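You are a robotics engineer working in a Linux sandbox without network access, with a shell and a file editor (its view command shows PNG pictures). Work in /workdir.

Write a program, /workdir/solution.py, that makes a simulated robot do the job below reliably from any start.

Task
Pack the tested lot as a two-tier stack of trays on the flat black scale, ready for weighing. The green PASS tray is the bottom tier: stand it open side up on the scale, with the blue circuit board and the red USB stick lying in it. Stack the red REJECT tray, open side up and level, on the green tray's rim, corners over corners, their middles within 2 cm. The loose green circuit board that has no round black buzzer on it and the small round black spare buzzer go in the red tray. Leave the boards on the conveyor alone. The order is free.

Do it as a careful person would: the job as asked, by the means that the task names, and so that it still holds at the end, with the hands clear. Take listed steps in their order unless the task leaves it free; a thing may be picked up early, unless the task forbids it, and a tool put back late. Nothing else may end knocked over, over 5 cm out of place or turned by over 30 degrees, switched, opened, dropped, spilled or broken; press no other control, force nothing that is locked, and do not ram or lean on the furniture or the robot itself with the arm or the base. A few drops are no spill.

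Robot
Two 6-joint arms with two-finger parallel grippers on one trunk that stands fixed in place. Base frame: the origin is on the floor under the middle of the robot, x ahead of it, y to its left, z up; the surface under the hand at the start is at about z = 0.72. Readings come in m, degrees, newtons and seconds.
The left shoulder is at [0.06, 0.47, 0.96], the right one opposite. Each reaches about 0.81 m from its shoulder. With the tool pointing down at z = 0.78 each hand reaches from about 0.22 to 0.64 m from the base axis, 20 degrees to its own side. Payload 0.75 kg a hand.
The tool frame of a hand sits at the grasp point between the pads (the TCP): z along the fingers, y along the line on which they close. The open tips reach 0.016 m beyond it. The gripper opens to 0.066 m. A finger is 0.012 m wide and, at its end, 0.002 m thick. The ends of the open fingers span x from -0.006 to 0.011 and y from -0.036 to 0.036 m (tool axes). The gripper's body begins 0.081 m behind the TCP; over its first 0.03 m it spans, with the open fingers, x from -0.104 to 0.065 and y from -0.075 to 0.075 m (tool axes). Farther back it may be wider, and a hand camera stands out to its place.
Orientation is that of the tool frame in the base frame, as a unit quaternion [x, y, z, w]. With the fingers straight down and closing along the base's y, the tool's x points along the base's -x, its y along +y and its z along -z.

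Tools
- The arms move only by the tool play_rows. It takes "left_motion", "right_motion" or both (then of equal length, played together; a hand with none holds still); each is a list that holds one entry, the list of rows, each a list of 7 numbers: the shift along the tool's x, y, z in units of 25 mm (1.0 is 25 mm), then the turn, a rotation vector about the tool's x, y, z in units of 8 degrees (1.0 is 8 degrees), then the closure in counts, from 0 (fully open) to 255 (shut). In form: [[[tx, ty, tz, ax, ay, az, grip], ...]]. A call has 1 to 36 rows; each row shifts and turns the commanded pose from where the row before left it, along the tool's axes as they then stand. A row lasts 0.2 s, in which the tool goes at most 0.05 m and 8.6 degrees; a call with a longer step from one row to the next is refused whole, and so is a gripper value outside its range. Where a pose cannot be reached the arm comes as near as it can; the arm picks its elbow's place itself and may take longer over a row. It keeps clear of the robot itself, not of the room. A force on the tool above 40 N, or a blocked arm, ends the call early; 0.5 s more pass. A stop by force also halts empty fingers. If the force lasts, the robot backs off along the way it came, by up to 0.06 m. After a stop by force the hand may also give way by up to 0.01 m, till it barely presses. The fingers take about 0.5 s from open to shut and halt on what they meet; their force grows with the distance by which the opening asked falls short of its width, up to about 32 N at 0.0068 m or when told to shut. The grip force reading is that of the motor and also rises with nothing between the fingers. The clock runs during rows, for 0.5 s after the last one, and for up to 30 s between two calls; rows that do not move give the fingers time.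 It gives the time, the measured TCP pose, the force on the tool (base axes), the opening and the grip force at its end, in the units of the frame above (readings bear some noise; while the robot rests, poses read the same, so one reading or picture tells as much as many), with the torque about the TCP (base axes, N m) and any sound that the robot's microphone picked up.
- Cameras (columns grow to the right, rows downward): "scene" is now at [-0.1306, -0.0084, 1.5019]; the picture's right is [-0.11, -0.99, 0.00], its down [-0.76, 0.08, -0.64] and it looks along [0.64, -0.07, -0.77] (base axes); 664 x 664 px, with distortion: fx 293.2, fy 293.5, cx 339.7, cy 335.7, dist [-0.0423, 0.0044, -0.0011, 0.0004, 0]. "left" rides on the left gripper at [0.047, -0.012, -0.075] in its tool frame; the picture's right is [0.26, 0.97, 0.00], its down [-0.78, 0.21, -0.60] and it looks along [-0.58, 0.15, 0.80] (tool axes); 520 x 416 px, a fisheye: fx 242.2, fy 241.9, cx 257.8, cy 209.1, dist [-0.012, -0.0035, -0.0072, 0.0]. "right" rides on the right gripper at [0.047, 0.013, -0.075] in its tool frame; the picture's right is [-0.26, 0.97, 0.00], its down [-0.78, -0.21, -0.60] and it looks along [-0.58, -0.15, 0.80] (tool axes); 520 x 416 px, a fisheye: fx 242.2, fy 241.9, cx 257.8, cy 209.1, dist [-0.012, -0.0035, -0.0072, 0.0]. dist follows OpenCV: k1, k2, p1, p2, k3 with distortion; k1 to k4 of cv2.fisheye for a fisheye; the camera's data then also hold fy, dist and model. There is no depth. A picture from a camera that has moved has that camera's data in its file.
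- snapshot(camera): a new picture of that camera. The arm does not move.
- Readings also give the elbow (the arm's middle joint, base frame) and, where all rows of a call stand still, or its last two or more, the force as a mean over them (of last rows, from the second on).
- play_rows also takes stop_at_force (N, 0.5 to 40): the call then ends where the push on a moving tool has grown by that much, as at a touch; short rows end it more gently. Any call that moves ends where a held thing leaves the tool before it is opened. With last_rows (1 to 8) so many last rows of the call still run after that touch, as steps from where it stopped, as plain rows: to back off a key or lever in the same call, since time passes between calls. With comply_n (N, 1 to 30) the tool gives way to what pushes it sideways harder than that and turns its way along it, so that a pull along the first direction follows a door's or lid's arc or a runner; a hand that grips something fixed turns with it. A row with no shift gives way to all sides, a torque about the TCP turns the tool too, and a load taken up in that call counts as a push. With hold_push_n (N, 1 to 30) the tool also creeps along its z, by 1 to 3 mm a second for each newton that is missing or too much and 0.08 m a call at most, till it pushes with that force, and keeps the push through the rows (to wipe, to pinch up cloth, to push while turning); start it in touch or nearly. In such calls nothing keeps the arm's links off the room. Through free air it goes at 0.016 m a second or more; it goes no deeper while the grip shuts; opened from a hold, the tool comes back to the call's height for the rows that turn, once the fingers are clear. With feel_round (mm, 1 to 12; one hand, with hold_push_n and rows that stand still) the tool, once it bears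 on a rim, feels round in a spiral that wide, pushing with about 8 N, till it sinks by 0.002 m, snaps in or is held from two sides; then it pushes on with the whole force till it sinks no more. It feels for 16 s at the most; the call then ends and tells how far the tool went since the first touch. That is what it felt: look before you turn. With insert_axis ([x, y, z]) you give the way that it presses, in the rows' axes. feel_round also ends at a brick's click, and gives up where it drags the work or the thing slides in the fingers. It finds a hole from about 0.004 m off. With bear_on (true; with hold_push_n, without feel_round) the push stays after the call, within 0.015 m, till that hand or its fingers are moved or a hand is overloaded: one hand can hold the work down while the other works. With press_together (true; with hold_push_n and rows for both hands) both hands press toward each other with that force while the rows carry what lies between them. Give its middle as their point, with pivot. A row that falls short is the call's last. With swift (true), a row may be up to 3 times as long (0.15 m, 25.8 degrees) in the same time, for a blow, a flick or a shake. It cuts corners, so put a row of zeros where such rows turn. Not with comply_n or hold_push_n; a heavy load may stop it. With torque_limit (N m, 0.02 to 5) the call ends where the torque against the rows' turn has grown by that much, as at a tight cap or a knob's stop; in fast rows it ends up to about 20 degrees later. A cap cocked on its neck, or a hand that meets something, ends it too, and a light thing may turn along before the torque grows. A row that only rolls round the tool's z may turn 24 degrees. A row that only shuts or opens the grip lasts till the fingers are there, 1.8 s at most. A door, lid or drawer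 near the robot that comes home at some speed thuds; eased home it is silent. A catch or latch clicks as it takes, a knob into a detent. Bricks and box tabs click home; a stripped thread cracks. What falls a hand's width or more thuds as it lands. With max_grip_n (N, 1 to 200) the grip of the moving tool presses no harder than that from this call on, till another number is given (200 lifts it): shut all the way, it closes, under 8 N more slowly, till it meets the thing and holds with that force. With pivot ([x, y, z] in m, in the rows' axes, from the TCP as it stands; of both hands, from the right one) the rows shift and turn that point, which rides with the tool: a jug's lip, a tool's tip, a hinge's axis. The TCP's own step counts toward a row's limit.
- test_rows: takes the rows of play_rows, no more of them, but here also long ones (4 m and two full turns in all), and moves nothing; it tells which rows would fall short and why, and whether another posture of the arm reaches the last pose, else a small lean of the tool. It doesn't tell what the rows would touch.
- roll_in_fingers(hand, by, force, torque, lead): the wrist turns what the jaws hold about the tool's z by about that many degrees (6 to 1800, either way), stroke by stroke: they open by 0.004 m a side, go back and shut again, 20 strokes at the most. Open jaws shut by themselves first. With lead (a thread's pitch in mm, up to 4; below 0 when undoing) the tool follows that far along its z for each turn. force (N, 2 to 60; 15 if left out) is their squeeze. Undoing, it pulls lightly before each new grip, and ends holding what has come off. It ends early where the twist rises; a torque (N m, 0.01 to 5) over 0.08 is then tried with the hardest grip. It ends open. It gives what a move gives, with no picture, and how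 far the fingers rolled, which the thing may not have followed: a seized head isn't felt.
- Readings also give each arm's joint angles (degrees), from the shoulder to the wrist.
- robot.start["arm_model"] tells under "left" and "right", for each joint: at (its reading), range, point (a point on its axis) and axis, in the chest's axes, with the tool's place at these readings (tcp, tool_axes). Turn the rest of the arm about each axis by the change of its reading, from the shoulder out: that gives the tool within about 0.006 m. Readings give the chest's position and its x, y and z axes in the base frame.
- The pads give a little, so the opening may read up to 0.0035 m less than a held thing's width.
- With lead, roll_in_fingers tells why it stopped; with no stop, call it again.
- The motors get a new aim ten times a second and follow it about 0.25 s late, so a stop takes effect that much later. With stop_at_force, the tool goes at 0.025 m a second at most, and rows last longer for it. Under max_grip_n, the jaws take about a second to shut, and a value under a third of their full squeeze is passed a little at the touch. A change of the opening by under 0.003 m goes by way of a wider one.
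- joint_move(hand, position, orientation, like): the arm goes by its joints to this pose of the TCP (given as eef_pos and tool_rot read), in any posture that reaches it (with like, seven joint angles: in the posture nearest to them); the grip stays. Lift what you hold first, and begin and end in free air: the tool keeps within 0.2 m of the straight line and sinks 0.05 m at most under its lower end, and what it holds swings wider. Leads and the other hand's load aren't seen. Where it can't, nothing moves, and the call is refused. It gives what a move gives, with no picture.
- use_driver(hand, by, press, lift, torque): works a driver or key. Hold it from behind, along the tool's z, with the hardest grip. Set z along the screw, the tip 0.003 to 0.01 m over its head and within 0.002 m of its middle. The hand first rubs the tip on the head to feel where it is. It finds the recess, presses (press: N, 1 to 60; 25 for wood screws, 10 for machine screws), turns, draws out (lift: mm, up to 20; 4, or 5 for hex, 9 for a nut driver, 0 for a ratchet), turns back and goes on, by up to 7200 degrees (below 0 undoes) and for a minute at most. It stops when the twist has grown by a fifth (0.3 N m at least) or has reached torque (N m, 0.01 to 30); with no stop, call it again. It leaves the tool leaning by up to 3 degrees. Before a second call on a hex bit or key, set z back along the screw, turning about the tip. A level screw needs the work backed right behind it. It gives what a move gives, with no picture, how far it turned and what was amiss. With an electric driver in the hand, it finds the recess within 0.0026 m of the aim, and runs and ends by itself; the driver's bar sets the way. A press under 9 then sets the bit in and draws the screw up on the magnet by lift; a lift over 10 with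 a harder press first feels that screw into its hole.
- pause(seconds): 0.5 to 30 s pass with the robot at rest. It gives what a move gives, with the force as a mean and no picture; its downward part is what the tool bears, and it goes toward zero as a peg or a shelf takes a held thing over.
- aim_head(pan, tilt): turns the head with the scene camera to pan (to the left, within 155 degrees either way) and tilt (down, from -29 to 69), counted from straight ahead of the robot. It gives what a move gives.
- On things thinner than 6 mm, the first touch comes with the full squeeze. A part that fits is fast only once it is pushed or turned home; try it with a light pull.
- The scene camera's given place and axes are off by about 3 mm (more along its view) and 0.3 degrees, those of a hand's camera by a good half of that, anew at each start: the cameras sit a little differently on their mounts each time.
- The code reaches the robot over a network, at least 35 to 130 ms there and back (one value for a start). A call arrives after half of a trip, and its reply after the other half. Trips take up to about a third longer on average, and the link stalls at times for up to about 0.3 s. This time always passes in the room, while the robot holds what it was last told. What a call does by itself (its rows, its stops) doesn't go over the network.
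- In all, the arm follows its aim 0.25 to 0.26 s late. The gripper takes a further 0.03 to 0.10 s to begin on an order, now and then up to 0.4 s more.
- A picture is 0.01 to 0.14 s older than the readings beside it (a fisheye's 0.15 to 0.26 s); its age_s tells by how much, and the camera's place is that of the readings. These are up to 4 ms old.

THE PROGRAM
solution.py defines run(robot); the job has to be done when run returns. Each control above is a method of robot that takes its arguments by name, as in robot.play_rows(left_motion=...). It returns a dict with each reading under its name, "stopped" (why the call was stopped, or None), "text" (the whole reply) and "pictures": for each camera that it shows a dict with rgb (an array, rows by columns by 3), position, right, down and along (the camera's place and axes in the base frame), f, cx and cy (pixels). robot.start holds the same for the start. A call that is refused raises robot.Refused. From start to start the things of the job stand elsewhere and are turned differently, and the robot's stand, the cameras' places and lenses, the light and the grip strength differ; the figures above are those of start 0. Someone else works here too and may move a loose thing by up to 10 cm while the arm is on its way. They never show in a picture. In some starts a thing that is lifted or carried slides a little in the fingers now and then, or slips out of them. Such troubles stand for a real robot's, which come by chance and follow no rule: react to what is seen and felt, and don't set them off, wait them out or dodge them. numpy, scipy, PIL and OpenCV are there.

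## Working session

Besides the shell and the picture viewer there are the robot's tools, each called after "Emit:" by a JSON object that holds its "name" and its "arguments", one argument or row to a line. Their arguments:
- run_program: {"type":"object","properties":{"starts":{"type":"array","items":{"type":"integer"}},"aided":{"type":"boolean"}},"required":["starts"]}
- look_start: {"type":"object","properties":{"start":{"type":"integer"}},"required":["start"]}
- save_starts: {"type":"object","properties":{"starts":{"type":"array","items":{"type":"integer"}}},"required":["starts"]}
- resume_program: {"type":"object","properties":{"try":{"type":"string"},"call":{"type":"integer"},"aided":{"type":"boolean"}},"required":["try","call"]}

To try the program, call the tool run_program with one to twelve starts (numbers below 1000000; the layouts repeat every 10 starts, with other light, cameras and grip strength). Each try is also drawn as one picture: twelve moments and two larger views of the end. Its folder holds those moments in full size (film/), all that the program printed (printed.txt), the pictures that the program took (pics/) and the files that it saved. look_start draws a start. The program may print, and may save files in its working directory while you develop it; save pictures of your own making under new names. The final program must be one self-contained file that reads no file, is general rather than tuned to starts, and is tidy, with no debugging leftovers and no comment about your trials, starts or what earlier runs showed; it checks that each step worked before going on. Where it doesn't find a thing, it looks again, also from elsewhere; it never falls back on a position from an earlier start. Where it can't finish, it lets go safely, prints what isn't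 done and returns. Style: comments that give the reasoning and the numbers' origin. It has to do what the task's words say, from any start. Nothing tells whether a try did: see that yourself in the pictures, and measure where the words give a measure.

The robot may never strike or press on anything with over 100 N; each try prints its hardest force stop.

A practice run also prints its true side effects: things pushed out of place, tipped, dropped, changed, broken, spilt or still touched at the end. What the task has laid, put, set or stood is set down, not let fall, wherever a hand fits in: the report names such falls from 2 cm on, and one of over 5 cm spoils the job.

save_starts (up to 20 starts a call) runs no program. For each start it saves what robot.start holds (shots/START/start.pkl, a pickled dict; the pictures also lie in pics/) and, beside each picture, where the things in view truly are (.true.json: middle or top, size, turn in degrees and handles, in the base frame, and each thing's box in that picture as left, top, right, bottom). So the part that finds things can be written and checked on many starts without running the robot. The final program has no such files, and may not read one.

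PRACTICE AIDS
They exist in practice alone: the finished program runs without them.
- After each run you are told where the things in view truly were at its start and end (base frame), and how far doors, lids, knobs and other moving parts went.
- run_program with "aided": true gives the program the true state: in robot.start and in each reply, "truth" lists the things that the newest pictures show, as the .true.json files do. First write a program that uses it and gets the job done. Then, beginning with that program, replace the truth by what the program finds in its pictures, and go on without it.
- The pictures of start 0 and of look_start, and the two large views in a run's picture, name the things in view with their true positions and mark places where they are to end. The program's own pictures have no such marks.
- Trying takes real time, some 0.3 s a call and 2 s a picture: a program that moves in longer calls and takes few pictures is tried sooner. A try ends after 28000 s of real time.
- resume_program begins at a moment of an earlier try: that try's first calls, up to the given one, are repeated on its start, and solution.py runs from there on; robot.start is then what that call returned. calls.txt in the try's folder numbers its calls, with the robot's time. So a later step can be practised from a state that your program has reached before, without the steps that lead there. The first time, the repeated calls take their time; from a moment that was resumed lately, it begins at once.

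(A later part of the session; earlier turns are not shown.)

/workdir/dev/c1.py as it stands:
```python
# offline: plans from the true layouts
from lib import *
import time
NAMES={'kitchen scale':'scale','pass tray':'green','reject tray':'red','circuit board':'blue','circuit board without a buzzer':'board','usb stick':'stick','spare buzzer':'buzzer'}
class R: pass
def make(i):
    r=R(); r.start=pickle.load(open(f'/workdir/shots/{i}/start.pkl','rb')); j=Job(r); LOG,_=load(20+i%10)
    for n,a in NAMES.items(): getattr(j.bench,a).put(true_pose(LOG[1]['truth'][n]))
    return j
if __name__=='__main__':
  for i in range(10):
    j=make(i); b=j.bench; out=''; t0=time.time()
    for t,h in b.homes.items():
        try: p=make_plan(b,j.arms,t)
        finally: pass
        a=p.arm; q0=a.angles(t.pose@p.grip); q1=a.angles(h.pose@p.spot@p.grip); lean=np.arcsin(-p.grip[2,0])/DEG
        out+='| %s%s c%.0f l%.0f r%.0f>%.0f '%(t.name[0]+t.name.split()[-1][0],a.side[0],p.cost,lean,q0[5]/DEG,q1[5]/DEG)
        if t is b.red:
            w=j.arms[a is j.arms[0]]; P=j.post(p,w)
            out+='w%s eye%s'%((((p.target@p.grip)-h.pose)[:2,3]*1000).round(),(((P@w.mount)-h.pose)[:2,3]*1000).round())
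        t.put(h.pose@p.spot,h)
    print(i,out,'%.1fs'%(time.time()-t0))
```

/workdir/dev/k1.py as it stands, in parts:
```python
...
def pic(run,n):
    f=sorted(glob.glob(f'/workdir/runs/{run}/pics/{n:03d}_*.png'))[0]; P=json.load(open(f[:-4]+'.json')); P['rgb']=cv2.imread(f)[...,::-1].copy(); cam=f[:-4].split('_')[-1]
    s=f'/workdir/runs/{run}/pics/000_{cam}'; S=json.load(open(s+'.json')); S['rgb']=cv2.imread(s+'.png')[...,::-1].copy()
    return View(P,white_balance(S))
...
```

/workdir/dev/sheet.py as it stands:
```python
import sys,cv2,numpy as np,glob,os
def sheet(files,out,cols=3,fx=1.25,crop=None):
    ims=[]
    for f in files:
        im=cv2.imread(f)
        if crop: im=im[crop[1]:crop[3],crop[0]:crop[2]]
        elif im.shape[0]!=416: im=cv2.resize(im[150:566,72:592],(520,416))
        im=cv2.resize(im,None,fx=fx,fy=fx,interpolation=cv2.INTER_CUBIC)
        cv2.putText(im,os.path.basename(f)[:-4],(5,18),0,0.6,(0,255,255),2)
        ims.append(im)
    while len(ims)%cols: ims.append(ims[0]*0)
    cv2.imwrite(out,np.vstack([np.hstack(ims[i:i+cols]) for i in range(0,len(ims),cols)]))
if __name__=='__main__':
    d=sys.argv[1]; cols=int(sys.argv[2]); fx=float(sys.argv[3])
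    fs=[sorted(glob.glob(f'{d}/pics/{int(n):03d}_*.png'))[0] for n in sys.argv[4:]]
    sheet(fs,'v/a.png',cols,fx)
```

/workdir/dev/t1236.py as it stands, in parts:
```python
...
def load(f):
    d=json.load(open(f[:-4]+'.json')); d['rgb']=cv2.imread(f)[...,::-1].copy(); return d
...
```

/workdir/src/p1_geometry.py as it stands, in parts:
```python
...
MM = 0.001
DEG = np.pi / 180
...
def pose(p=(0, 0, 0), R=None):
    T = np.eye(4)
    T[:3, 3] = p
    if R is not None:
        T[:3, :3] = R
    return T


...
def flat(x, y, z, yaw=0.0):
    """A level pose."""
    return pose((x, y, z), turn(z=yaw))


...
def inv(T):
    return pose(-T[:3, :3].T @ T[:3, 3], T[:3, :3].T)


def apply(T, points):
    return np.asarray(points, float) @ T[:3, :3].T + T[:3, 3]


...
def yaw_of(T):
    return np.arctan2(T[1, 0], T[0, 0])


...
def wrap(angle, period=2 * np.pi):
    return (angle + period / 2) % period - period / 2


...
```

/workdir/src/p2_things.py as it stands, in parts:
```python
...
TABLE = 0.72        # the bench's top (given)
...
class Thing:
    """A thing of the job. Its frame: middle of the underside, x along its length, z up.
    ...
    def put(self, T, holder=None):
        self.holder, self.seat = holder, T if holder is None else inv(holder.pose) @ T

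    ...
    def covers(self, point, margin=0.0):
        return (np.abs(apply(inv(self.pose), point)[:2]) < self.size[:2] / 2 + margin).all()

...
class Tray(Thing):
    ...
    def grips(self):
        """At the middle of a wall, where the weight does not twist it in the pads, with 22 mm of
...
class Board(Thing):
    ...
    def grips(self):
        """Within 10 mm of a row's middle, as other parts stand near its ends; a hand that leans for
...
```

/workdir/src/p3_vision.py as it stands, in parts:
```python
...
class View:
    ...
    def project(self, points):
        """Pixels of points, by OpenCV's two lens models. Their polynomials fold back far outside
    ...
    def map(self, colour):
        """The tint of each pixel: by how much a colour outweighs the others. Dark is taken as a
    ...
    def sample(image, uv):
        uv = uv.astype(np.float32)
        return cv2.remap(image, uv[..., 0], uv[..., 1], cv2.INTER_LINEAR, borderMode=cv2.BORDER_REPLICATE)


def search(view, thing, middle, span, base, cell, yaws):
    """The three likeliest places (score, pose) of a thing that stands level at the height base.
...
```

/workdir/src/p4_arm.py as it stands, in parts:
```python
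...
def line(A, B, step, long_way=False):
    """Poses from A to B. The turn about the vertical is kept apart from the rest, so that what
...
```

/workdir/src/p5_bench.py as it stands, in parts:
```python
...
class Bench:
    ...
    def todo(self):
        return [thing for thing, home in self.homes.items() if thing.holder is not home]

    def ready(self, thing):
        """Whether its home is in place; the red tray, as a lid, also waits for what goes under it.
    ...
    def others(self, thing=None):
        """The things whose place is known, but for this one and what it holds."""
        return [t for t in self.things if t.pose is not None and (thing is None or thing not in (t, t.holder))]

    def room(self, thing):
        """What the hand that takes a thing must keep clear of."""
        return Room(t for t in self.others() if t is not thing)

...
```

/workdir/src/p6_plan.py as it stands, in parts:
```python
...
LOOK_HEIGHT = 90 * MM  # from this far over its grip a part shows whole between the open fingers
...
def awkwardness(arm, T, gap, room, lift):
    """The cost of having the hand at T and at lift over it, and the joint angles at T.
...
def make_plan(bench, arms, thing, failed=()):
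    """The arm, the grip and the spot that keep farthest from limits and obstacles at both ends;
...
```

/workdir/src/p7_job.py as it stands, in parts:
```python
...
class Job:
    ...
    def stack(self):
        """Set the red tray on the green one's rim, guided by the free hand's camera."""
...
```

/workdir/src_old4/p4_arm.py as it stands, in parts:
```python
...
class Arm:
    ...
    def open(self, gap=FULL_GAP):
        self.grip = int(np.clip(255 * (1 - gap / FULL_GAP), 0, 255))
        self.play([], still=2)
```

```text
start 32177: the program ran to its end; ended at 459 s after 244 calls; force stops 0; side effects: none; picture: runs/040_start32177/film.png
truly, at the start (base frame, m): pass tray middle [0.363, 0.213, 0.737], turned -174.0 degrees; kitchen scale pan top [0.378, -0.116, 0.738], turned -90.0 degrees; circuit board middle [0.468, 0.099, 0.727], turned 90.0 degrees; pass tray top [0.363, 0.213, 0.723], turned -174.0 degrees; usb stick middle [0.514, -0.249, 0.724], turned -29.0 degrees; reject tray middle [0.346, -0.367, 0.737], turned -90.0 degrees; circuit board without a buzzer middle [0.368, 0.357, 0.726], turned 174.0 degrees; reject tray top [0.346, -0.367, 0.723], turned -90.0 degrees; spare buzzer middle [0.462, -0.26, 0.725], turned 29.0 degrees; kitchen scale tare button middle [0.274, -0.171, 0.739], slid to -0.0 (shut 0.0, open 0.002); kitchen scale middle [0.36, -0.116, 0.729], turned -90.0 degrees; black stop button middle [0.55, 0.28, 0.779], slid to -0.0 (shut 0.0, open 0.005); number five board carrier middle [0.58, -0.066, 0.733], turned 0.0 degrees; green start button middle [0.55, 0.34, 0.779], slid to -0.0 (shut 0.0, open 0.005); right switch lead middle [0.724, -0.283, 0.853]; right cylinder cable middle [0.732,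 -0.241, 0.851]
truly, at the end (base frame, m): pass tray middle [0.364, -0.112, 0.755], turned 89.0 degrees; kitchen scale pan top [0.378, -0.116, 0.738], turned -90.0 degrees; pass tray top [0.364, -0.112, 0.741], turned 89.0 degrees; reject tray middle [0.365, -0.113, 0.79], turned 89.0 degrees; circuit board without a buzzer middle [0.368, -0.096, 0.783], turned 179.0 degrees; reject tray top [0.365, -0.113, 0.776], turned 89.0 degrees; spare buzzer middle [0.353, -0.153, 0.782], turned 60.0 degrees; station selector middle [0.55, 0.405, 0.784], turned to 60.0 degrees (shut 0.0, open 120.0); kitchen scale tare button middle [0.274, -0.171, 0.739], slid to -0.0 (shut 0.0, open 0.002); speed dial middle [0.55, 0.475, 0.784], turned to 60.0 degrees (shut 0.0, open 120.0); green start button middle [0.55, 0.34, 0.779], slid to -0.0 (shut 0.0, open 0.005); direction switch middle [0.55, 0.545, 0.784], turned to 90.0 degrees (shut 0.0, open 90.0); black stop button middle [0.55, 0.28, 0.779], slid to -0.0 (shut 0.0, open 0.005); kitchen scale middle [0.36, -0.116, 0.729], turned -90.0 degrees; red emergency stop middle [0.645, 0.285, 0.799], slid to 0.0 (shut 0.0, open 0.008); blue spot switch middle [0.645, 0.615, 0.784], turned to 90.0 degrees (shut 0.0, open 90.0)
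truly, parts that move: kitchen scale tare button slides from 0 (shut) to 2 (open) mm: -0 at the start, -0 to -0 on the way, -0 at the end; black stop button slides from 0 (shut) to 5 (open) mm: -0 at the start, -0 to -0 on the way, -0 at the end; green start button slides from 0 (shut) to 5 (open) mm: -0 at the start, -0 to -0 on the way, -0 at the end; station selector turns from 0 (shut) to 120 (open) degrees: 60 at the start, 60 to 60 on the way, 60 at the end; speed dial turns from 0 (shut) to 120 (open) degrees: 60 at the start, 60 to 60 on the way, 60 at the end; direction switch turns from 0 (shut) to 90 (open) degrees: 90 at the start, 90 to 90 on the way, 90 at the end; red emergency stop slides from 0 (shut) to 8 (open) mm: 0 at the start, 0 to 0 on the way, 0 at the end; right near clamp jaw slides from 0 (shut) to 60 (open) mm: 0.3 at the start, 0.3 to 0.3 on the way, 0.3 at the end

start 32288: the program ran to its end; ended at 419 s after 220 calls; force stops 0; side effects: none; picture: runs/040_start32288/film.png
truly, at the start (base frame, m): pass tray middle [0.298, 0.158, 0.737], turned 100.0 degrees; kitchen scale pan top [0.407, -0.05, 0.738], turned -90.0 degrees; circuit board middle [0.483, 0.155, 0.727], turned 113.0 degrees; pass tray top [0.298, 0.158, 0.723], turned 100.0 degrees; usb stick middle [0.465, -0.292, 0.724], turned -174.0 degrees; reject tray middle [0.299, -0.365, 0.737], turned -90.0 degrees; circuit board without a buzzer middle [0.455, 0.359, 0.726], turned -85.0 degrees; reject tray top [0.299, -0.365, 0.723], turned -90.0 degrees; spare buzzer middle [0.537, -0.135, 0.725], turned 171.0 degrees; kitchen scale tare button middle [0.303, -0.105, 0.739], slid to -0.0 (shut 0.0, open 0.002); kitchen scale middle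 [0.389, -0.05, 0.729], turned -90.0 degrees; black stop button middle [0.55, 0.28, 0.779], slid to -0.0 (shut 0.0, open 0.005); right cylinder cable middle [0.732, -0.241, 0.851]; right switch lead middle [0.724, -0.283, 0.853]; number five board carrier middle [0.609, 0.0, 0.733], turned 0.0 degrees; green start button middle [0.55, 0.34, 0.779], slid to -0.0 (shut 0.0, open 0.005)
truly, at the end (base frame, m): pass tray middle [0.398, -0.054, 0.755], turned 89.0 degrees; kitchen scale pan top [0.407, -0.05, 0.738], turned -90.0 degrees; pass tray top [0.398, -0.054, 0.741], turned 89.0 degrees; reject tray middle [0.398, -0.055, 0.79], turned 89.0 degrees; circuit board without a buzzer middle [0.4, -0.071, 0.783], turned 179.0 degrees; reject tray top [0.398, -0.055, 0.776], turned 89.0 degrees; spare buzzer middle [0.385, -0.014, 0.782], turned -130.0 degrees; station selector middle [0.55, 0.405, 0.784], turned to 60.0 degrees (shut 0.0, open 120.0); speed dial middle [0.55, 0.475, 0.784], turned to 60.0 degrees (shut 0.0, open 120.0); direction switch middle [0.55, 0.545, 0.784], turned to 90.0 degrees (shut 0.0, open 90.0); green start button middle [0.55, 0.34, 0.779], slid to -0.0 (shut 0.0, open 0.005); black stop button middle [0.55, 0.28, 0.779], slid to -0.0 (shut 0.0, open 0.005); kitchen scale tare button middle [0.303, -0.105, 0.739], slid to -0.0 (shut 0.0, open 0.002); red emergency stop middle [0.645, 0.285, 0.799], slid to 0.0 (shut 0.0, open 0.008); kitchen scale middle [0.389, -0.05, 0.729], turned -90.0 degrees; blue spot switch middle [0.645, 0.615, 0.784], turned to 90.0 degrees (shut 0.0, open 90.0)
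truly, parts that move: kitchen scale tare button slides from 0 (shut) to 2 (open) mm: -0 at the start, -0 to -0 on the way, -0 at the end; black stop button slides from 0 (shut) to 5 (open) mm: -0 at the start, -0 to -0 on the way, -0 at the end; green start button slides from 0 (shut) to 5 (open) mm: -0 at the start, -0 to -0 on the way, -0 at the end; station selector turns from 0 (shut) to 120 (open) degrees: 60 at the start, 60 to 60 on the way, 60 at the end; speed dial turns from 0 (shut) to 120 (open) degrees: 60 at the start, 60 to 60 on the way, 60 at the end; direction switch turns from 0 (shut) to 90 (open) degrees: 90 at the start, 90 to 90 on the way, 90 at the end; main switch turns from 0 (shut) to 90 (open) degrees: 90 at the start, 90 to 90 on the way, 90 at the end; red emergency stop slides from 0 (shut) to 8 (open) mm: 0 at the start, 0 to 0 on the way, 0 at the end

start 32399: the program ran to its end; ended at 466 s after 253 calls; force stops 0; side effects: none; picture: runs/040_start32399/film.png
truly, at the start (base frame, m): pass tray middle [0.347, 0.221, 0.737], turned -107.0 degrees; kitchen scale pan top [0.395, 0.0, 0.738], turned -90.0 degrees; circuit board middle [0.597, 0.196, 0.727], turned -129.0 degrees; pass tray top [0.347, 0.221, 0.723], turned -107.0 degrees; usb stick middle [0.568, -0.347, 0.724], turned 168.0 degrees; reject tray middle [0.36, -0.296, 0.737], turned -90.0 degrees; circuit board without a buzzer middle [0.477, 0.331, 0.726], turned 7.0 degrees; reject tray top [0.36, -0.296, 0.723], turned -90.0 degrees; spare buzzer middle [0.401, -0.111, 0.725], turned 0.0 degrees; kitchen scale tare button middle [0.291, -0.055, 0.739], slid to -0.0 (shut 0.0, open 0.002); kitchen scale middle [0.377, 0.0, 0.729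], turned -90.0 degrees; black stop button middle [0.6, 0.33, 0.779], slid to -0.0 (shut 0.0, open 0.005); number five board carrier middle [0.597, 0.05, 0.733], turned 0.0 degrees; green start button middle [0.6, 0.39, 0.779], slid to -0.0 (shut 0.0, open 0.005); red emergency stop middle [0.695, 0.335, 0.799], slid to 0.0 (shut 0.0, open 0.008); station selector middle [0.6, 0.455, 0.784], turned to 60.0 degrees (shut 0.0, open 120.0)
truly, at the end (base frame, m): pass tray middle [0.393, 0.002, 0.755], turned -90.0 degrees; kitchen scale pan top [0.395, 0.0, 0.738], turned -90.0 degrees; pass tray top [0.393, 0.002, 0.741], turned -90.0 degrees; reject tray middle [0.392, 0.001, 0.79], turned -90.0 degrees; circuit board without a buzzer middle [0.39, 0.025, 0.783], turned 0.0 degrees; reject tray top [0.392, 0.001, 0.776], turned -90.0 degrees; spare buzzer middle [0.403, -0.035, 0.782], turned -2.0 degrees; station selector middle [0.6, 0.455, 0.784], turned to 60.0 degrees (shut 0.0, open 120.0); green start button middle [0.6, 0.39, 0.779], slid to -0.0 (shut 0.0, open 0.005); speed dial middle [0.6, 0.525, 0.784], turned to 60.0 degrees (shut 0.0, open 120.0); black stop button middle [0.6, 0.33, 0.779], slid to -0.0 (shut 0.0, open 0.005); direction switch middle [0.6, 0.595, 0.784], turned to 90.0 degrees (shut 0.0, open 90.0); kitchen scale tare button middle [0.291, -0.055, 0.739], slid to -0.0 (shut 0.0, open 0.002); red emergency stop middle [0.695, 0.335, 0.799], slid to 0.0 (shut 0.0, open 0.008)
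truly, parts that move: kitchen scale tare button slides from 0 (shut) to 2 (open) mm: -0 at the start, -0 to -0 on the way, -0 at the end; black stop button slides from 0 (shut) to 5 (open) mm: -0 at the start, -0 to -0 on the way, -0 at the end; green start button slides from 0 (shut) to 5 (open) mm: -0 at the start, -0 to -0 on the way, -0 at the end; red emergency stop slides from 0 (shut) to 8 (open) mm: 0 at the start, 0 to 0 on the way, 0 at the end; station selector turns from 0 (shut) to 120 (open) degrees: 60 at the start, 60 to 60 on the way, 60 at the end; speed dial turns from 0 (shut) to 120 (open) degrees: 60 at the start, 60 to 60 on the way, 60 at the end; direction switch turns from 0 (shut) to 90 (open) degrees: 90 at the start, 90 to 90 on the way, 90 at the end; main switch turns from 0 (shut) to 90 (open) degrees: 90 at the start, 90 to 90 on the way, 90 at the end
Trying again, as no arm can take the USB stick to the green tray.

start 32506: the program ran to its end; ended at 525 s after 251 calls; force stops 0; side effects: none; picture: runs/040_start32506/film.png
truly, at the start (base frame, m): pass tray middle [0.383, 0.231, 0.737], turned 100.0 degrees; kitchen scale pan top [0.428, 0.041, 0.738], turned -90.0 degrees; circuit board middle [0.546, 0.221, 0.727], turned 145.0 degrees; pass tray top [0.383, 0.231, 0.723], turned 100.0 degrees; usb stick middle [0.52, -0.351, 0.724], turned -8.0 degrees; reject tray middle [0.377, -0.272, 0.737], turned -90.0 degrees; circuit board without a buzzer middle [0.473, 0.396, 0.726], turned -7.0 degrees; reject tray top [0.377, -0.272, 0.723], turned -90.0 degrees; spare buzzer middle [0.526, -0.144, 0.725], turned 100.0 degrees; kitchen scale tare button middle [0.324, -0.014, 0.739], slid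 to -0.0 (shut 0.0, open 0.002); kitchen scale middle [0.41, 0.041, 0.729], turned -90.0 degrees; black stop button middle [0.6, 0.33, 0.779], slid to -0.0 (shut 0.0, open 0.005); green start button middle [0.6, 0.39, 0.779], slid to -0.0 (shut 0.0, open 0.005); number five board carrier middle [0.63, 0.091, 0.733], turned 0.0 degrees; station selector middle [0.6, 0.455, 0.784], turned to 60.0 degrees (shut 0.0, open 120.0); red emergency stop middle [0.695, 0.335, 0.799], slid to 0.0 (shut 0.0, open 0.008)
truly, at the end (base frame, m): pass tray middle [0.422, 0.038, 0.755], turned 90.0 degrees; kitchen scale pan top [0.428, 0.041, 0.738], turned -90.0 degrees; pass tray top [0.422, 0.038, 0.741], turned 90.0 degrees; reject tray middle [0.421, 0.036, 0.79], turned -90.0 degrees; circuit board without a buzzer middle [0.423, 0.056, 0.783], turned 1.0 degrees; reject tray top [0.421, 0.036, 0.776], turned -90.0 degrees; spare buzzer middle [0.409, 0.0, 0.782], turned 131.0 degrees; station selector middle [0.6, 0.455, 0.784], turned to 60.0 degrees (shut 0.0, open 120.0); green start button middle [0.6, 0.39, 0.779], slid to -0.0 (shut 0.0, open 0.005); speed dial middle [0.6, 0.525, 0.784], turned to 60.0 degrees (shut 0.0, open 120.0); black stop button middle [0.6, 0.33, 0.779], slid to -0.0 (shut 0.0, open 0.005); direction switch middle [0.6, 0.595, 0.784], turned to 90.0 degrees (shut 0.0, open 90.0); kitchen scale tare button middle [0.324, -0.014, 0.739], slid to -0.0 (shut 0.0, open 0.002); red emergency stop middle [0.695, 0.335, 0.799], slid to 0.0 (shut 0.0, open 0.008)
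truly, parts that move: kitchen scale tare button slides from 0 (shut) to 2 (open) mm: -0 at the start, -0 to -0 on the way, -0 at the end; black stop button slides from 0 (shut) to 5 (open) mm: -0 at the start, -0 to -0 on the way, -0 at the end; green start button slides from 0 (shut) to 5 (open) mm: -0 at the start, -0 to -0 on the way, -0 at the end; station selector turns from 0 (shut) to 120 (open) degrees: 60 at the start, 60 to 60 on the way, 60 at the end; red emergency stop slides from 0 (shut) to 8 (open) mm: 0 at the start, 0 to 0 on the way, 0 at the end; speed dial turns from 0 (shut) to 120 (open) degrees: 60 at the start, 60 to 60 on the way, 60 at the end; direction switch turns from 0 (shut) to 90 (open) degrees: 90 at the start, 90 to 90 on the way, 90 at the end; main switch turns from 0 (shut) to 90 (open) degrees: 90 at the start, 90 to 90 on the way, 90 at the end
Trying again, as a move was stopped in row 28 (left hand): the held thing left the tool; the commanded pose is now the measured one.

start 32619: the program ran to its end; ended at 463 s after 237 calls; force stops 0; side effects: none; picture: runs/040_start32619/film.png
truly, at the start (base frame, m): pass tray middle [0.347, 0.221, 0.737], turned -107.0 degrees; kitchen scale pan top [0.395, 0.0, 0.738], turned -90.0 degrees; circuit board middle [0.597, 0.196, 0.727], turned -130.0 degrees; pass tray top [0.347, 0.221, 0.723], turned -107.0 degrees; usb stick middle [0.568, -0.347, 0.724], turned 168.0 degrees; reject tray middle [0.36, -0.296, 0.737], turned -90.0 degrees; circuit board without a buzzer middle [0.477, 0.331, 0.726], turned 7.0 degrees; reject tray top [0.36, -0.296, 0.723], turned -90.0 degrees; spare buzzer middle [0.401, -0.111, 0.725], turned 0.0 degrees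; kitchen scale tare button middle [0.291, -0.055, 0.739], slid to -0.0 (shut 0.0, open 0.002); kitchen scale middle [0.377, 0.0, 0.729], turned -90.0 degrees; black stop button middle [0.6, 0.33, 0.779], slid to -0.0 (shut 0.0, open 0.005); green start button middle [0.6, 0.39, 0.779], slid to -0.0 (shut 0.0, open 0.005); number five board carrier middle [0.597, 0.05, 0.733], turned 0.0 degrees; station selector middle [0.6, 0.455, 0.784], turned to 60.0 degrees (shut 0.0, open 120.0); red emergency stop middle [0.695, 0.335, 0.799], slid to 0.0 (shut 0.0, open 0.008)
truly, at the end (base frame, m): pass tray middle [0.392, -0.01, 0.755], turned -90.0 degrees; kitchen scale pan top [0.395, 0.0, 0.738], turned -90.0 degrees; pass tray top [0.392, -0.01, 0.741], turned -90.0 degrees; reject tray middle [0.392, -0.008, 0.79], turned -90.0 degrees; circuit board without a buzzer middle [0.391, 0.013, 0.783], turned 0.0 degrees; reject tray top [0.392, -0.008, 0.776], turned -90.0 degrees; spare buzzer middle [0.407, -0.048, 0.782], turned -1.0 degrees; station selector middle [0.6, 0.455, 0.784], turned to 60.0 degrees (shut 0.0, open 120.0); green start button middle [0.6, 0.39, 0.779], slid to -0.0 (shut 0.0, open 0.005); speed dial middle [0.6, 0.525, 0.784], turned to 60.0 degrees (shut 0.0, open 120.0); black stop button middle [0.6, 0.33, 0.779], slid to -0.0 (shut 0.0, open 0.005); direction switch middle [0.6, 0.595, 0.784], turned to 90.0 degrees (shut 0.0, open 90.0); kitchen scale tare button middle [0.291, -0.055, 0.739], slid to -0.0 (shut 0.0, open 0.002); red emergency stop middle [0.695, 0.335, 0.799], slid to 0.0 (shut 0.0, open 0.008)
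truly, parts that move: kitchen scale tare button slides from 0 (shut) to 2 (open) mm: -0 at the start, -0 to -0 on the way, -0 at the end; black stop button slides from 0 (shut) to 5 (open) mm: -0 at the start, -0 to -0 on the way, -0 at the end; green start button slides from 0 (shut) to 5 (open) mm: -0 at the start, -0 to -0 on the way, -0 at the end; station selector turns from 0 (shut) to 120 (open) degrees: 60 at the start, 60 to 60 on the way, 60 at the end; red emergency stop slides from 0 (shut) to 8 (open) mm: 0 at the start, 0 to 0 on the way, 0 at the end; speed dial turns from 0 (shut) to 120 (open) degrees: 60 at the start, 60 to 60 on the way, 60 at the end; direction switch turns from 0 (shut) to 90 (open) degrees: 90 at the start, 90 to 90 on the way, 90 at the end; main switch turns from 0 (shut) to 90 (open) degrees: 90 at the start, 90 to 90 on the way, 90 at the end
Trying again, as a move was stopped in row 13 (left hand): the held thing left the tool; the commanded pose is now the measured one.
```

```bash
cd /workdir/dev && python3 proof.py 040 && cp ../v/a.png ../v/b.png && cd .. && python3 - <<'E'
import cv2,numpy as np,glob,os
fs=sorted(glob.glob('runs/040_start32399/pics/*.png'))[3:19]
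import sys; sys.path.insert(0,'dev')
from sheet import sheet
sheet(fs,'v/a.png',4,0.65)
E
```

```text
(no output)
```

View /workdir/v/b.png

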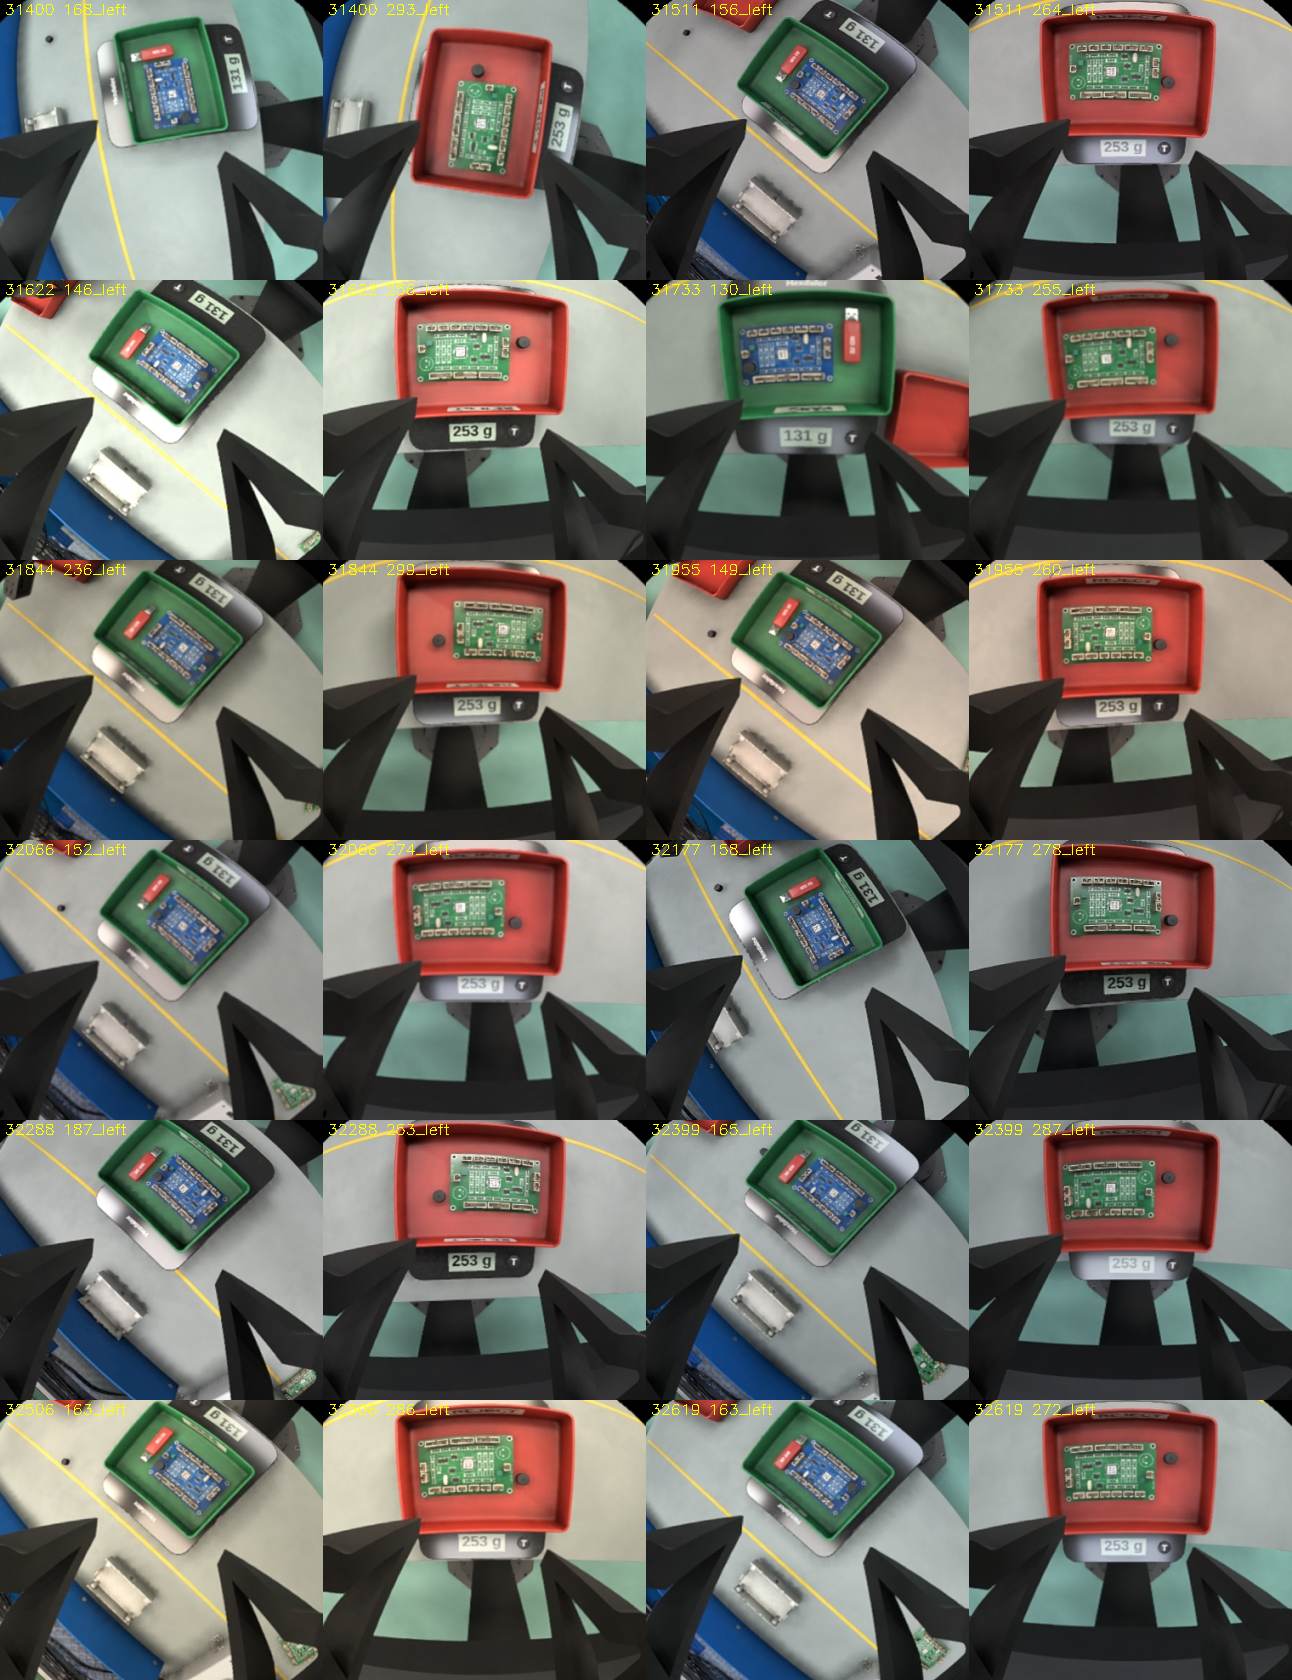

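View /workdir/v/a.png

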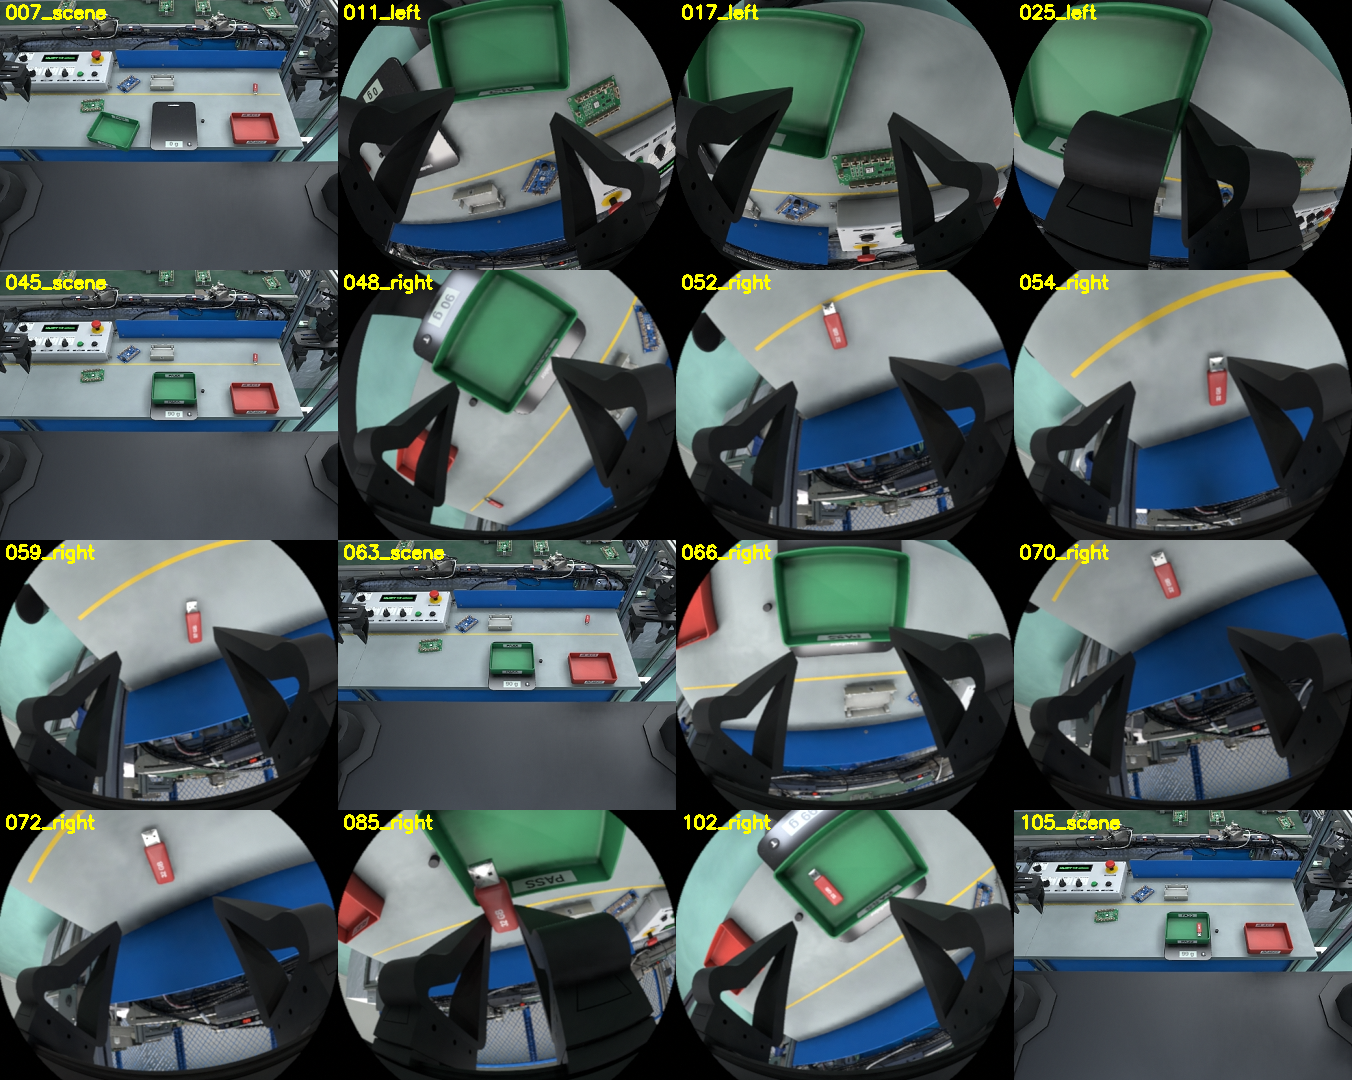

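```bash
cd /workdir && grep -H "TRUE MOVE" runs/*/log.txt | python3 -c "
import sys,re,numpy as np
seen=set()
for l in sys.stdin:
    m=re.match(r'runs/(\d+)_start(\d+)\S*/log.txt:\[(\d+)\] TRUE MOVE (.*) \[(.*)\] tilt (\S+)',l)
    if not m: continue
    d=np.array(m[5].split(),float)
    if np.linalg.norm(d[:2])>24 and abs(d[2])<1 and (m[2],m[4]) not in seen:
        seen.add((m[2],m[4])); print(m[2],m[4][:14],d[:2],end=' | ')
print(len(seen))"; cat dev/k1.py | head -30; python3 - <<'E'
import json,glob
for i in range(10):
    d={}
    for f in glob.glob(f'/workdir/shots/{i}/pics/000_*.true.json'):
        for t in json.load(open(f))['things']:
            if 'centre' in t: d[t['name']]=t
    print(i,d.get('black stop button',{}).get('centre'),d.get('number five board carrier',{}).get('centre'),d.get('number five board carrier',{}).get('size'))
E
```

```text
4 circuit board  [-46.  18.] | 33 spare buzzer [-14. -53.] | 36 spare buzzer [-95. -15.] | 40 pass tray [40. 81.] | 43 spare buzzer [-84. -29.] | 46 spare buzzer [-10.  51.] | 48 pass tray [61. -6.] | 56 usb stick [  0. -70.] | 57 circuit board  [67. 64.] | 58 pass tray [48. 42.] | 59 pass tray [ 18. -24.] | 62 circuit board [-60.  24.] | 64 spare buzzer [ 17. -95.] | 60 usb stick [-62.  24.] | 61 spare buzzer [-1. 78.] | 66 spare buzzer [-51. -73.] | 68 spare buzzer [46. 22.] | 69 pass tray [-28. -12.] | 72 circuit board [86. 12.] | 76 spare buzzer [-39.  39.] | 78 spare buzzer [-34. -68.] | 68 circuit board [-51.  53.] | 1236 pass tray [30.  4.] | 1236 usb stick [-67. -45.] | 80 pass tray [-30.   7.] | 81 usb stick [59. 55.] | 86 spare buzzer [-44. -67.] | 87 circuit board  [  7. -99.] | 90 reject tray [66. 30.] | 91 usb stick [ 13. -96.] | 92 usb stick [-63. -78.] | 94 pass tray [-21. -69.] | 94 usb stick [-22.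 -69.] | 97 usb stick [-20. -82.] | 98 pass tray [12. 71.] | 100 circuit board [50. 39.] | 103 reject tray [ 56. -68.] | 105 reject tray [ -5. -61.] | 64 usb stick [54. 69.] | 104 reject tray [ 13. -67.] | 108 circuit board [-33. -48.] | 109 pass tray [ 44. -25.] | 110 reject tray [93. 29.] | 115 pass tray [68.  6.] | 118 pass tray [32. 54.] | 124 usb stick [  4. -52.] | 111 usb stick [-72. -18.] | 114 usb stick [19. 76.] | 129 pass tray [ 35. -25.] | 137 circuit board  [-13.  55.] | 150 pass tray [15. 51.] | 159 reject tray [62. 18.] | 4211 usb stick [45. 37.] | 4766 pass tray [30.  0.] | 54
from lib import *
def pic(run,n):
    f=sorted(glob.glob(f'/workdir/runs/{run}/pics/{n:03d}_*.png'))[0]; P=json.load(open(f[:-4]+'.json')); P['rgb']=cv2.imread(f)[...,::-1].copy(); cam=f[:-4].split('_')[-1]
    s=f'/workdir/runs/{run}/pics/000_{cam}'; S=json.load(open(s+'.json')); S['rgb']=cv2.imread(s+'.png')[...,::-1].copy()
    return View(P,white_balance(S))
if __name__=='__main__':
  run='033_start4211'
  b=Bench()
  def best(v,t,mid,zs):
    t.put(None); t.astray=True
    fs=[f for z in zs for f in find(v,t,mid,(0.08,0.08),z,HAND_SIGMA)]
    f=max(fs,key=lambda f:f.count*f.share); return f
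  for n,t,mid in ((159,b.green,(.42,.05)),(162,b.red,(.42,.05)),(164,b.red,(.42,.05)),(166,b.red,(.42,.05)),(268,b.green,(.42,.05)),(270,b.red,(.42,.05)),(322,b.red,(.42,.05)),(326,b.red,(.42,.05))):
    v=pic(run,n); f=best(v,t,mid,(.74,.77,.80))
    print(n,t.name,f.count,f.shown,f.pose[:3,3]*1000,'yaw %.1f'%(yaw_of(f.pose)/DEG),'up',f.pose[:2,2]/DEG,'cam',v.place[:3,3]*1000)
  for n in (148,152,256,261):
    v=pic(run,n); f=best(v,b.red,(.35,-.18),(.72,))
    print(n,'red',f.count,f.shown,f.pose[:3,3]*1000,'yaw %.1f'%(yaw_of(f.pose)/DEG),'up',f.pose[:2,2]/DEG,'cam',v.place[:3,3]*1000,v.place[:3,2].round(2).tolist())
0 [0.6, 0.33, 0.779] [0.63, -0.048, 0.733] [0.068, 0.1, 0.026]
1 [0.6, 0.33, 0.779] [0.63, 0.106, 0.733] [0.068, 0.1, 0.026]
2 [0.55, 0.28, 0.779] [0.58, -0.032, 0.733] [0.068, 0.1, 0.026]
3 [0.55, 0.28, 0.779] None None
4 [0.6, 0.33, 0.779] [0.63, 0.004, 0.733] [0.068, 0.1, 0.026]
5 [0.55, 0.33, 0.779] [0.58, -0.04, 0.733] [0.068, 0.1, 0.026]
6 [0.6, 0.33, 0.779] None None
7 [0.55, 0.28, 0.779] [0.58, -0.066, 0.733] [0.068, 0.1, 0.026]
8 [0.55, 0.28, 0.779] [0.609, 0.0, 0.733] [0.068, 0.1, 0.026]
9 [0.6, 0.33, 0.779] [0.597, 0.05, 0.733] [0.068, 0.1, 0.026]
```

```bash
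cd /workdir/dev && cat > mc.py <<'E'
# how often does a move by someone leave no plan?
from c1 import *
import sys,time
OFF={0:(0,0),1:(0,0),2:(-.05,-.05),3:(-.05,-.05),4:(0,0),5:(-.05,0),6:(0,0),7:(-.05,-.05),8:(-.05,-.05),9:(0,0)}
def free(b,t,T,i):
    ox,oy=OFF[i]; pts=apply(T,np.vstack([t.rim[0],[[0,0,0]]]))
    if T[0,3]<0.315+ox or T[1,3]<-0.455+oy or pts[:,0].max()>0.695+ox or pts[:,1].min()<-0.50+oy: return False
    if ((pts[:,0]>0.565+ox)&(pts[:,1]>0.27+oy)).any(): return False
    s=b.scale.pose
    if ((abs(pts[:,0]-s[0,3]-.22)<.04)&(abs(pts[:,1]-s[1,3]-.05)<.055)).any(): return False
    for o in b.others(t):
        if o.holder is None:
            if any(o.covers(p,.008) for p in pts): return False
            if (np.abs(apply(inv(T)@o.pose,o.rim[0])[:,:2])<t.size[:2]/2+.008).all(1).any(): return False
    return True
def cases(i,N,hook=None):
    rng=np.random.default_rng(i); j=make(i); b=j.bench
    if hook: hook(j,OFF[i])
    while b.todo():
        t=next(t for t in b.todo() if b.ready(t)); h=b.homes[t]; T0=t.pose; n=0
        while n<N:
            r,a=rng.uniform(.03,.1),rng.uniform(0,6.283); T=pose((r*np.cos(a),r*np.sin(a),0))@T0@flat(0,0,0,rng.uniform(-.3,.3))
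            if not free(b,t,T,i): continue
            n+=1; t.put(T); yield j,t,T
        t.put(T0); p=make_plan(b,j.arms,t); t.put(p.target,h)
def feasible(j,t):
    b=j.bench; room=b.room(t)
    for arm in (j.arms if t.pose[1,3]>0 else j.arms[::-1]):
        for grip in t.grips():
            for op in t.openings:
                c,q=awkwardness(arm,t.pose@grip,op,room,LOOK_HEIGHT)
                if q is not None and c<3: return True
    return make_plan(b,j.arms,t) is not None
if __name__=='__main__':
  for i in map(int,sys.argv[2:]):
    bad=[];n=0;t0=time.time()
    for j,t,T in cases(i,int(sys.argv[1])):
        n+=1
        if not feasible(j,t): bad.append('%s(%.0f %.0f %.0f)'%(t.name[0]+t.name.split()[-1][:2],T[0,3]*1000,T[1,3]*1000,wrap(yaw_of(T),np.pi)/DEG))
    print(i,len(bad),'/',n,*bad,'%.0fs'%(time.time()-t0),flush=True)
E
(python3 mc.py 20 0 2 4 6 8 > /tmp/mc0.txt 2>&1 & python3 mc.py 20 1 3 5 7 9 > /tmp/mc1.txt 2>&1; wait); sort /tmp/mc0.txt /tmp/mc1.txt
```

```text
0 6 / 120 bbo(580 70 18) bbu(663 -323 -1) bbu(655 -247 -5) bbu(648 -295 -11) bbu(656 -305 -5) bbu(684 -295 -27) 44s
1 1 / 120 bbo(570 220 7) 34s
2 0 / 120 39s
3 0 / 120 29s
4 4 / 120 bbu(536 -23 89) Ust(670 -332 -30) Ust(671 -340 -31) Ust(651 -381 -15) 48s
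5 0 / 120 34s
6 2 / 120 gbo(528 435 84) gbo(524 369 -83) 41s
7 0 / 120 50s
8 0 / 120 26s
9 5 / 120 Ust(648 -296 -19) Ust(651 -326 -12) bbo(630 210 -47) bbo(577 225 -29) gbo(521 319 -81) 56s
```

```bash
cd /workdir/dev && cat > fx1.py <<'E'
from k1 import *
ims=[]
for run in ('040_start31400','040_start31622','040_start31955','040_start32399'):
    v=pic(run,7)
    xs,ys=np.arange(.86,.44,-.002),np.arange(.6,-.65,-.002)
    g=np.stack(np.meshgrid(xs,ys,[TABLE],indexing='ij'),-1)[:,:,0]
    im=np.clip(v.sample(v.rgb,v.project(g)),0,255).astype(np.uint8)[...,::-1].copy()
    for x in (.65,.70): cv2.line(im,(0,int((.86-x)/.002)),(12,int((.86-x)/.002)),(0,0,255))
    for y in (.225,.275,-.515,-.565): cv2.line(im,(int((.6-y)/.002),190),(int((.6-y)/.002),210),(0,0,255))
    ims.append(im)
cv2.imwrite('../v/a.png',np.vstack([np.hstack(ims[:2]),np.hstack(ims[2:])]))
E
python3 fx1.py
```

```text
(no output)
```

View /workdir/v/a.png

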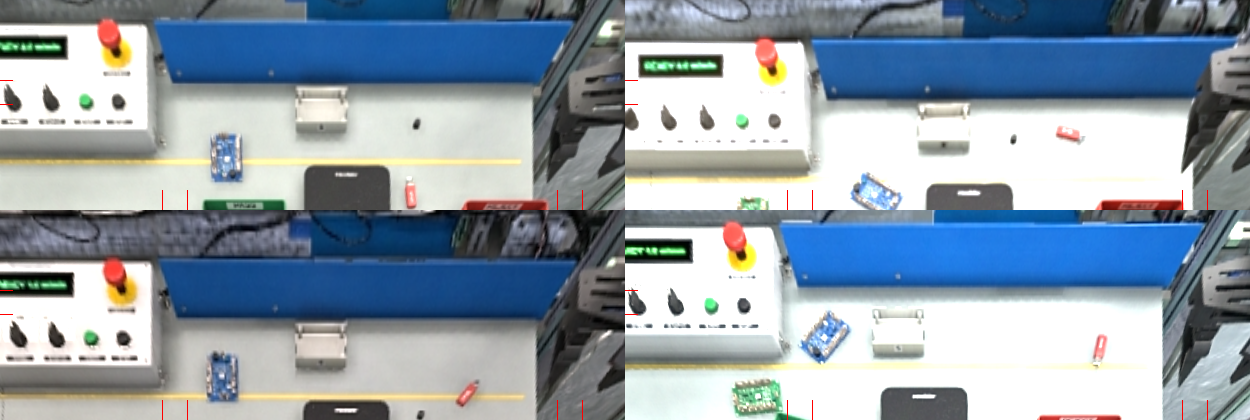

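```bash
cd /workdir/dev && cat > fx2.py <<'E'
from k1 import *
from mc import OFF
import time,re
F=Thing("front","blue",(730,4,95,0,95))
res={i:[] for i in range(10)}; t0=time.time(); n=0
for d in sorted(glob.glob('/workdir/runs/*_start*')):
    run=os.path.basename(d); m=re.match(r'(\d+)_start(\d+)$',run)
    if not m or int(m[1])<20: continue
    fs=[f for f in sorted(glob.glob(d+'/pics/*_scene.png')) if not f.endswith('000_scene.png')]
    if not fs or not os.path.exists(d+'/pics/000_scene.png'): continue
    v=pic(run,int(os.path.basename(fs[0])[:3])); i=int(m[2])%10
    s,T=search(v,F,np.array((0.70,-0.10)),np.full(2,0.12),TABLE,4*MM,[np.pi/2])[0]; n+=1
    res[i].append((s,*((T[:2,3]-OFF[i])*1000)))
for i,r in res.items():
    r=np.array(r); print(i,len(r),'score %.2f..%.2f'%(r[:,0].min(),r[:,0].max()),'x',r[:,1].min(),r[:,1].mean().round(1),r[:,1].max(),'y',r[:,2].min(),r[:,2].mean().round(1),r[:,2].max())
print((time.time()-t0)/n)
for f in glob.glob('/workdir/shots/0/pics/000_scene.true.json'):
    for t in json.load(open(f))['things']:
        if any(k in t['name'] for k in ('stop','selector','panel','conveyor','carrier','lead','cable','loop')): print(t['name'],t.get('centre'),t.get('size'),t.get('foot_top_z'))
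E
python3 fx2.py
```

```text
0 11 score 0.21..0.27 x 692.0 697.1 708.0 y -124.0 -113.5 -104.00000000000001
1 10 score 0.21..0.38 x 692.0 701.6 708.0 y -128.0 -117.2 -112.0
2 12 score 0.27..0.60 x 694.0 708.3 718.0 y -122.00000000000001 -111.7 -106.0
3 12 score 0.26..0.54 x 694.0 703.7 710.0 y -118.00000000000001 -108.0 -102.00000000000001
4 18 score 0.21..0.39 x 692.0 700.0 712.0 y -128.0 -113.1 -104.00000000000001
5 10 score 0.21..0.57 x 694.0 703.2 710.0 y -136.0 -115.2 -108.00000000000001
6 13 score 0.20..0.39 x 688.0 699.1 704.0 y -120.00000000000001 -113.5 -108.00000000000001
7 10 score 0.27..0.60 x 698.0 704.4 714.0 y -114.0 -106.8 -102.00000000000001
8 11 score 0.25..0.57 x 698.0 705.6 714.0 y -122.00000000000001 -109.6 -102.00000000000001
9 11 score 0.19..0.25 x 688.0 697.8 712.0 y -116.0 -113.8 -108.00000000000001
0.2587658166885376
number five board carrier [0.63, -0.048, 0.733] [0.068, 0.1, 0.026] [0.72, 0.746]
right switch lead [0.774, -0.233, 0.853] None None
right cylinder cable [0.782, -0.191, 0.851] None None
right fibre loop [0.79, -0.29, 0.829] None None
black stop button [0.6, 0.33, 0.779] None None
```

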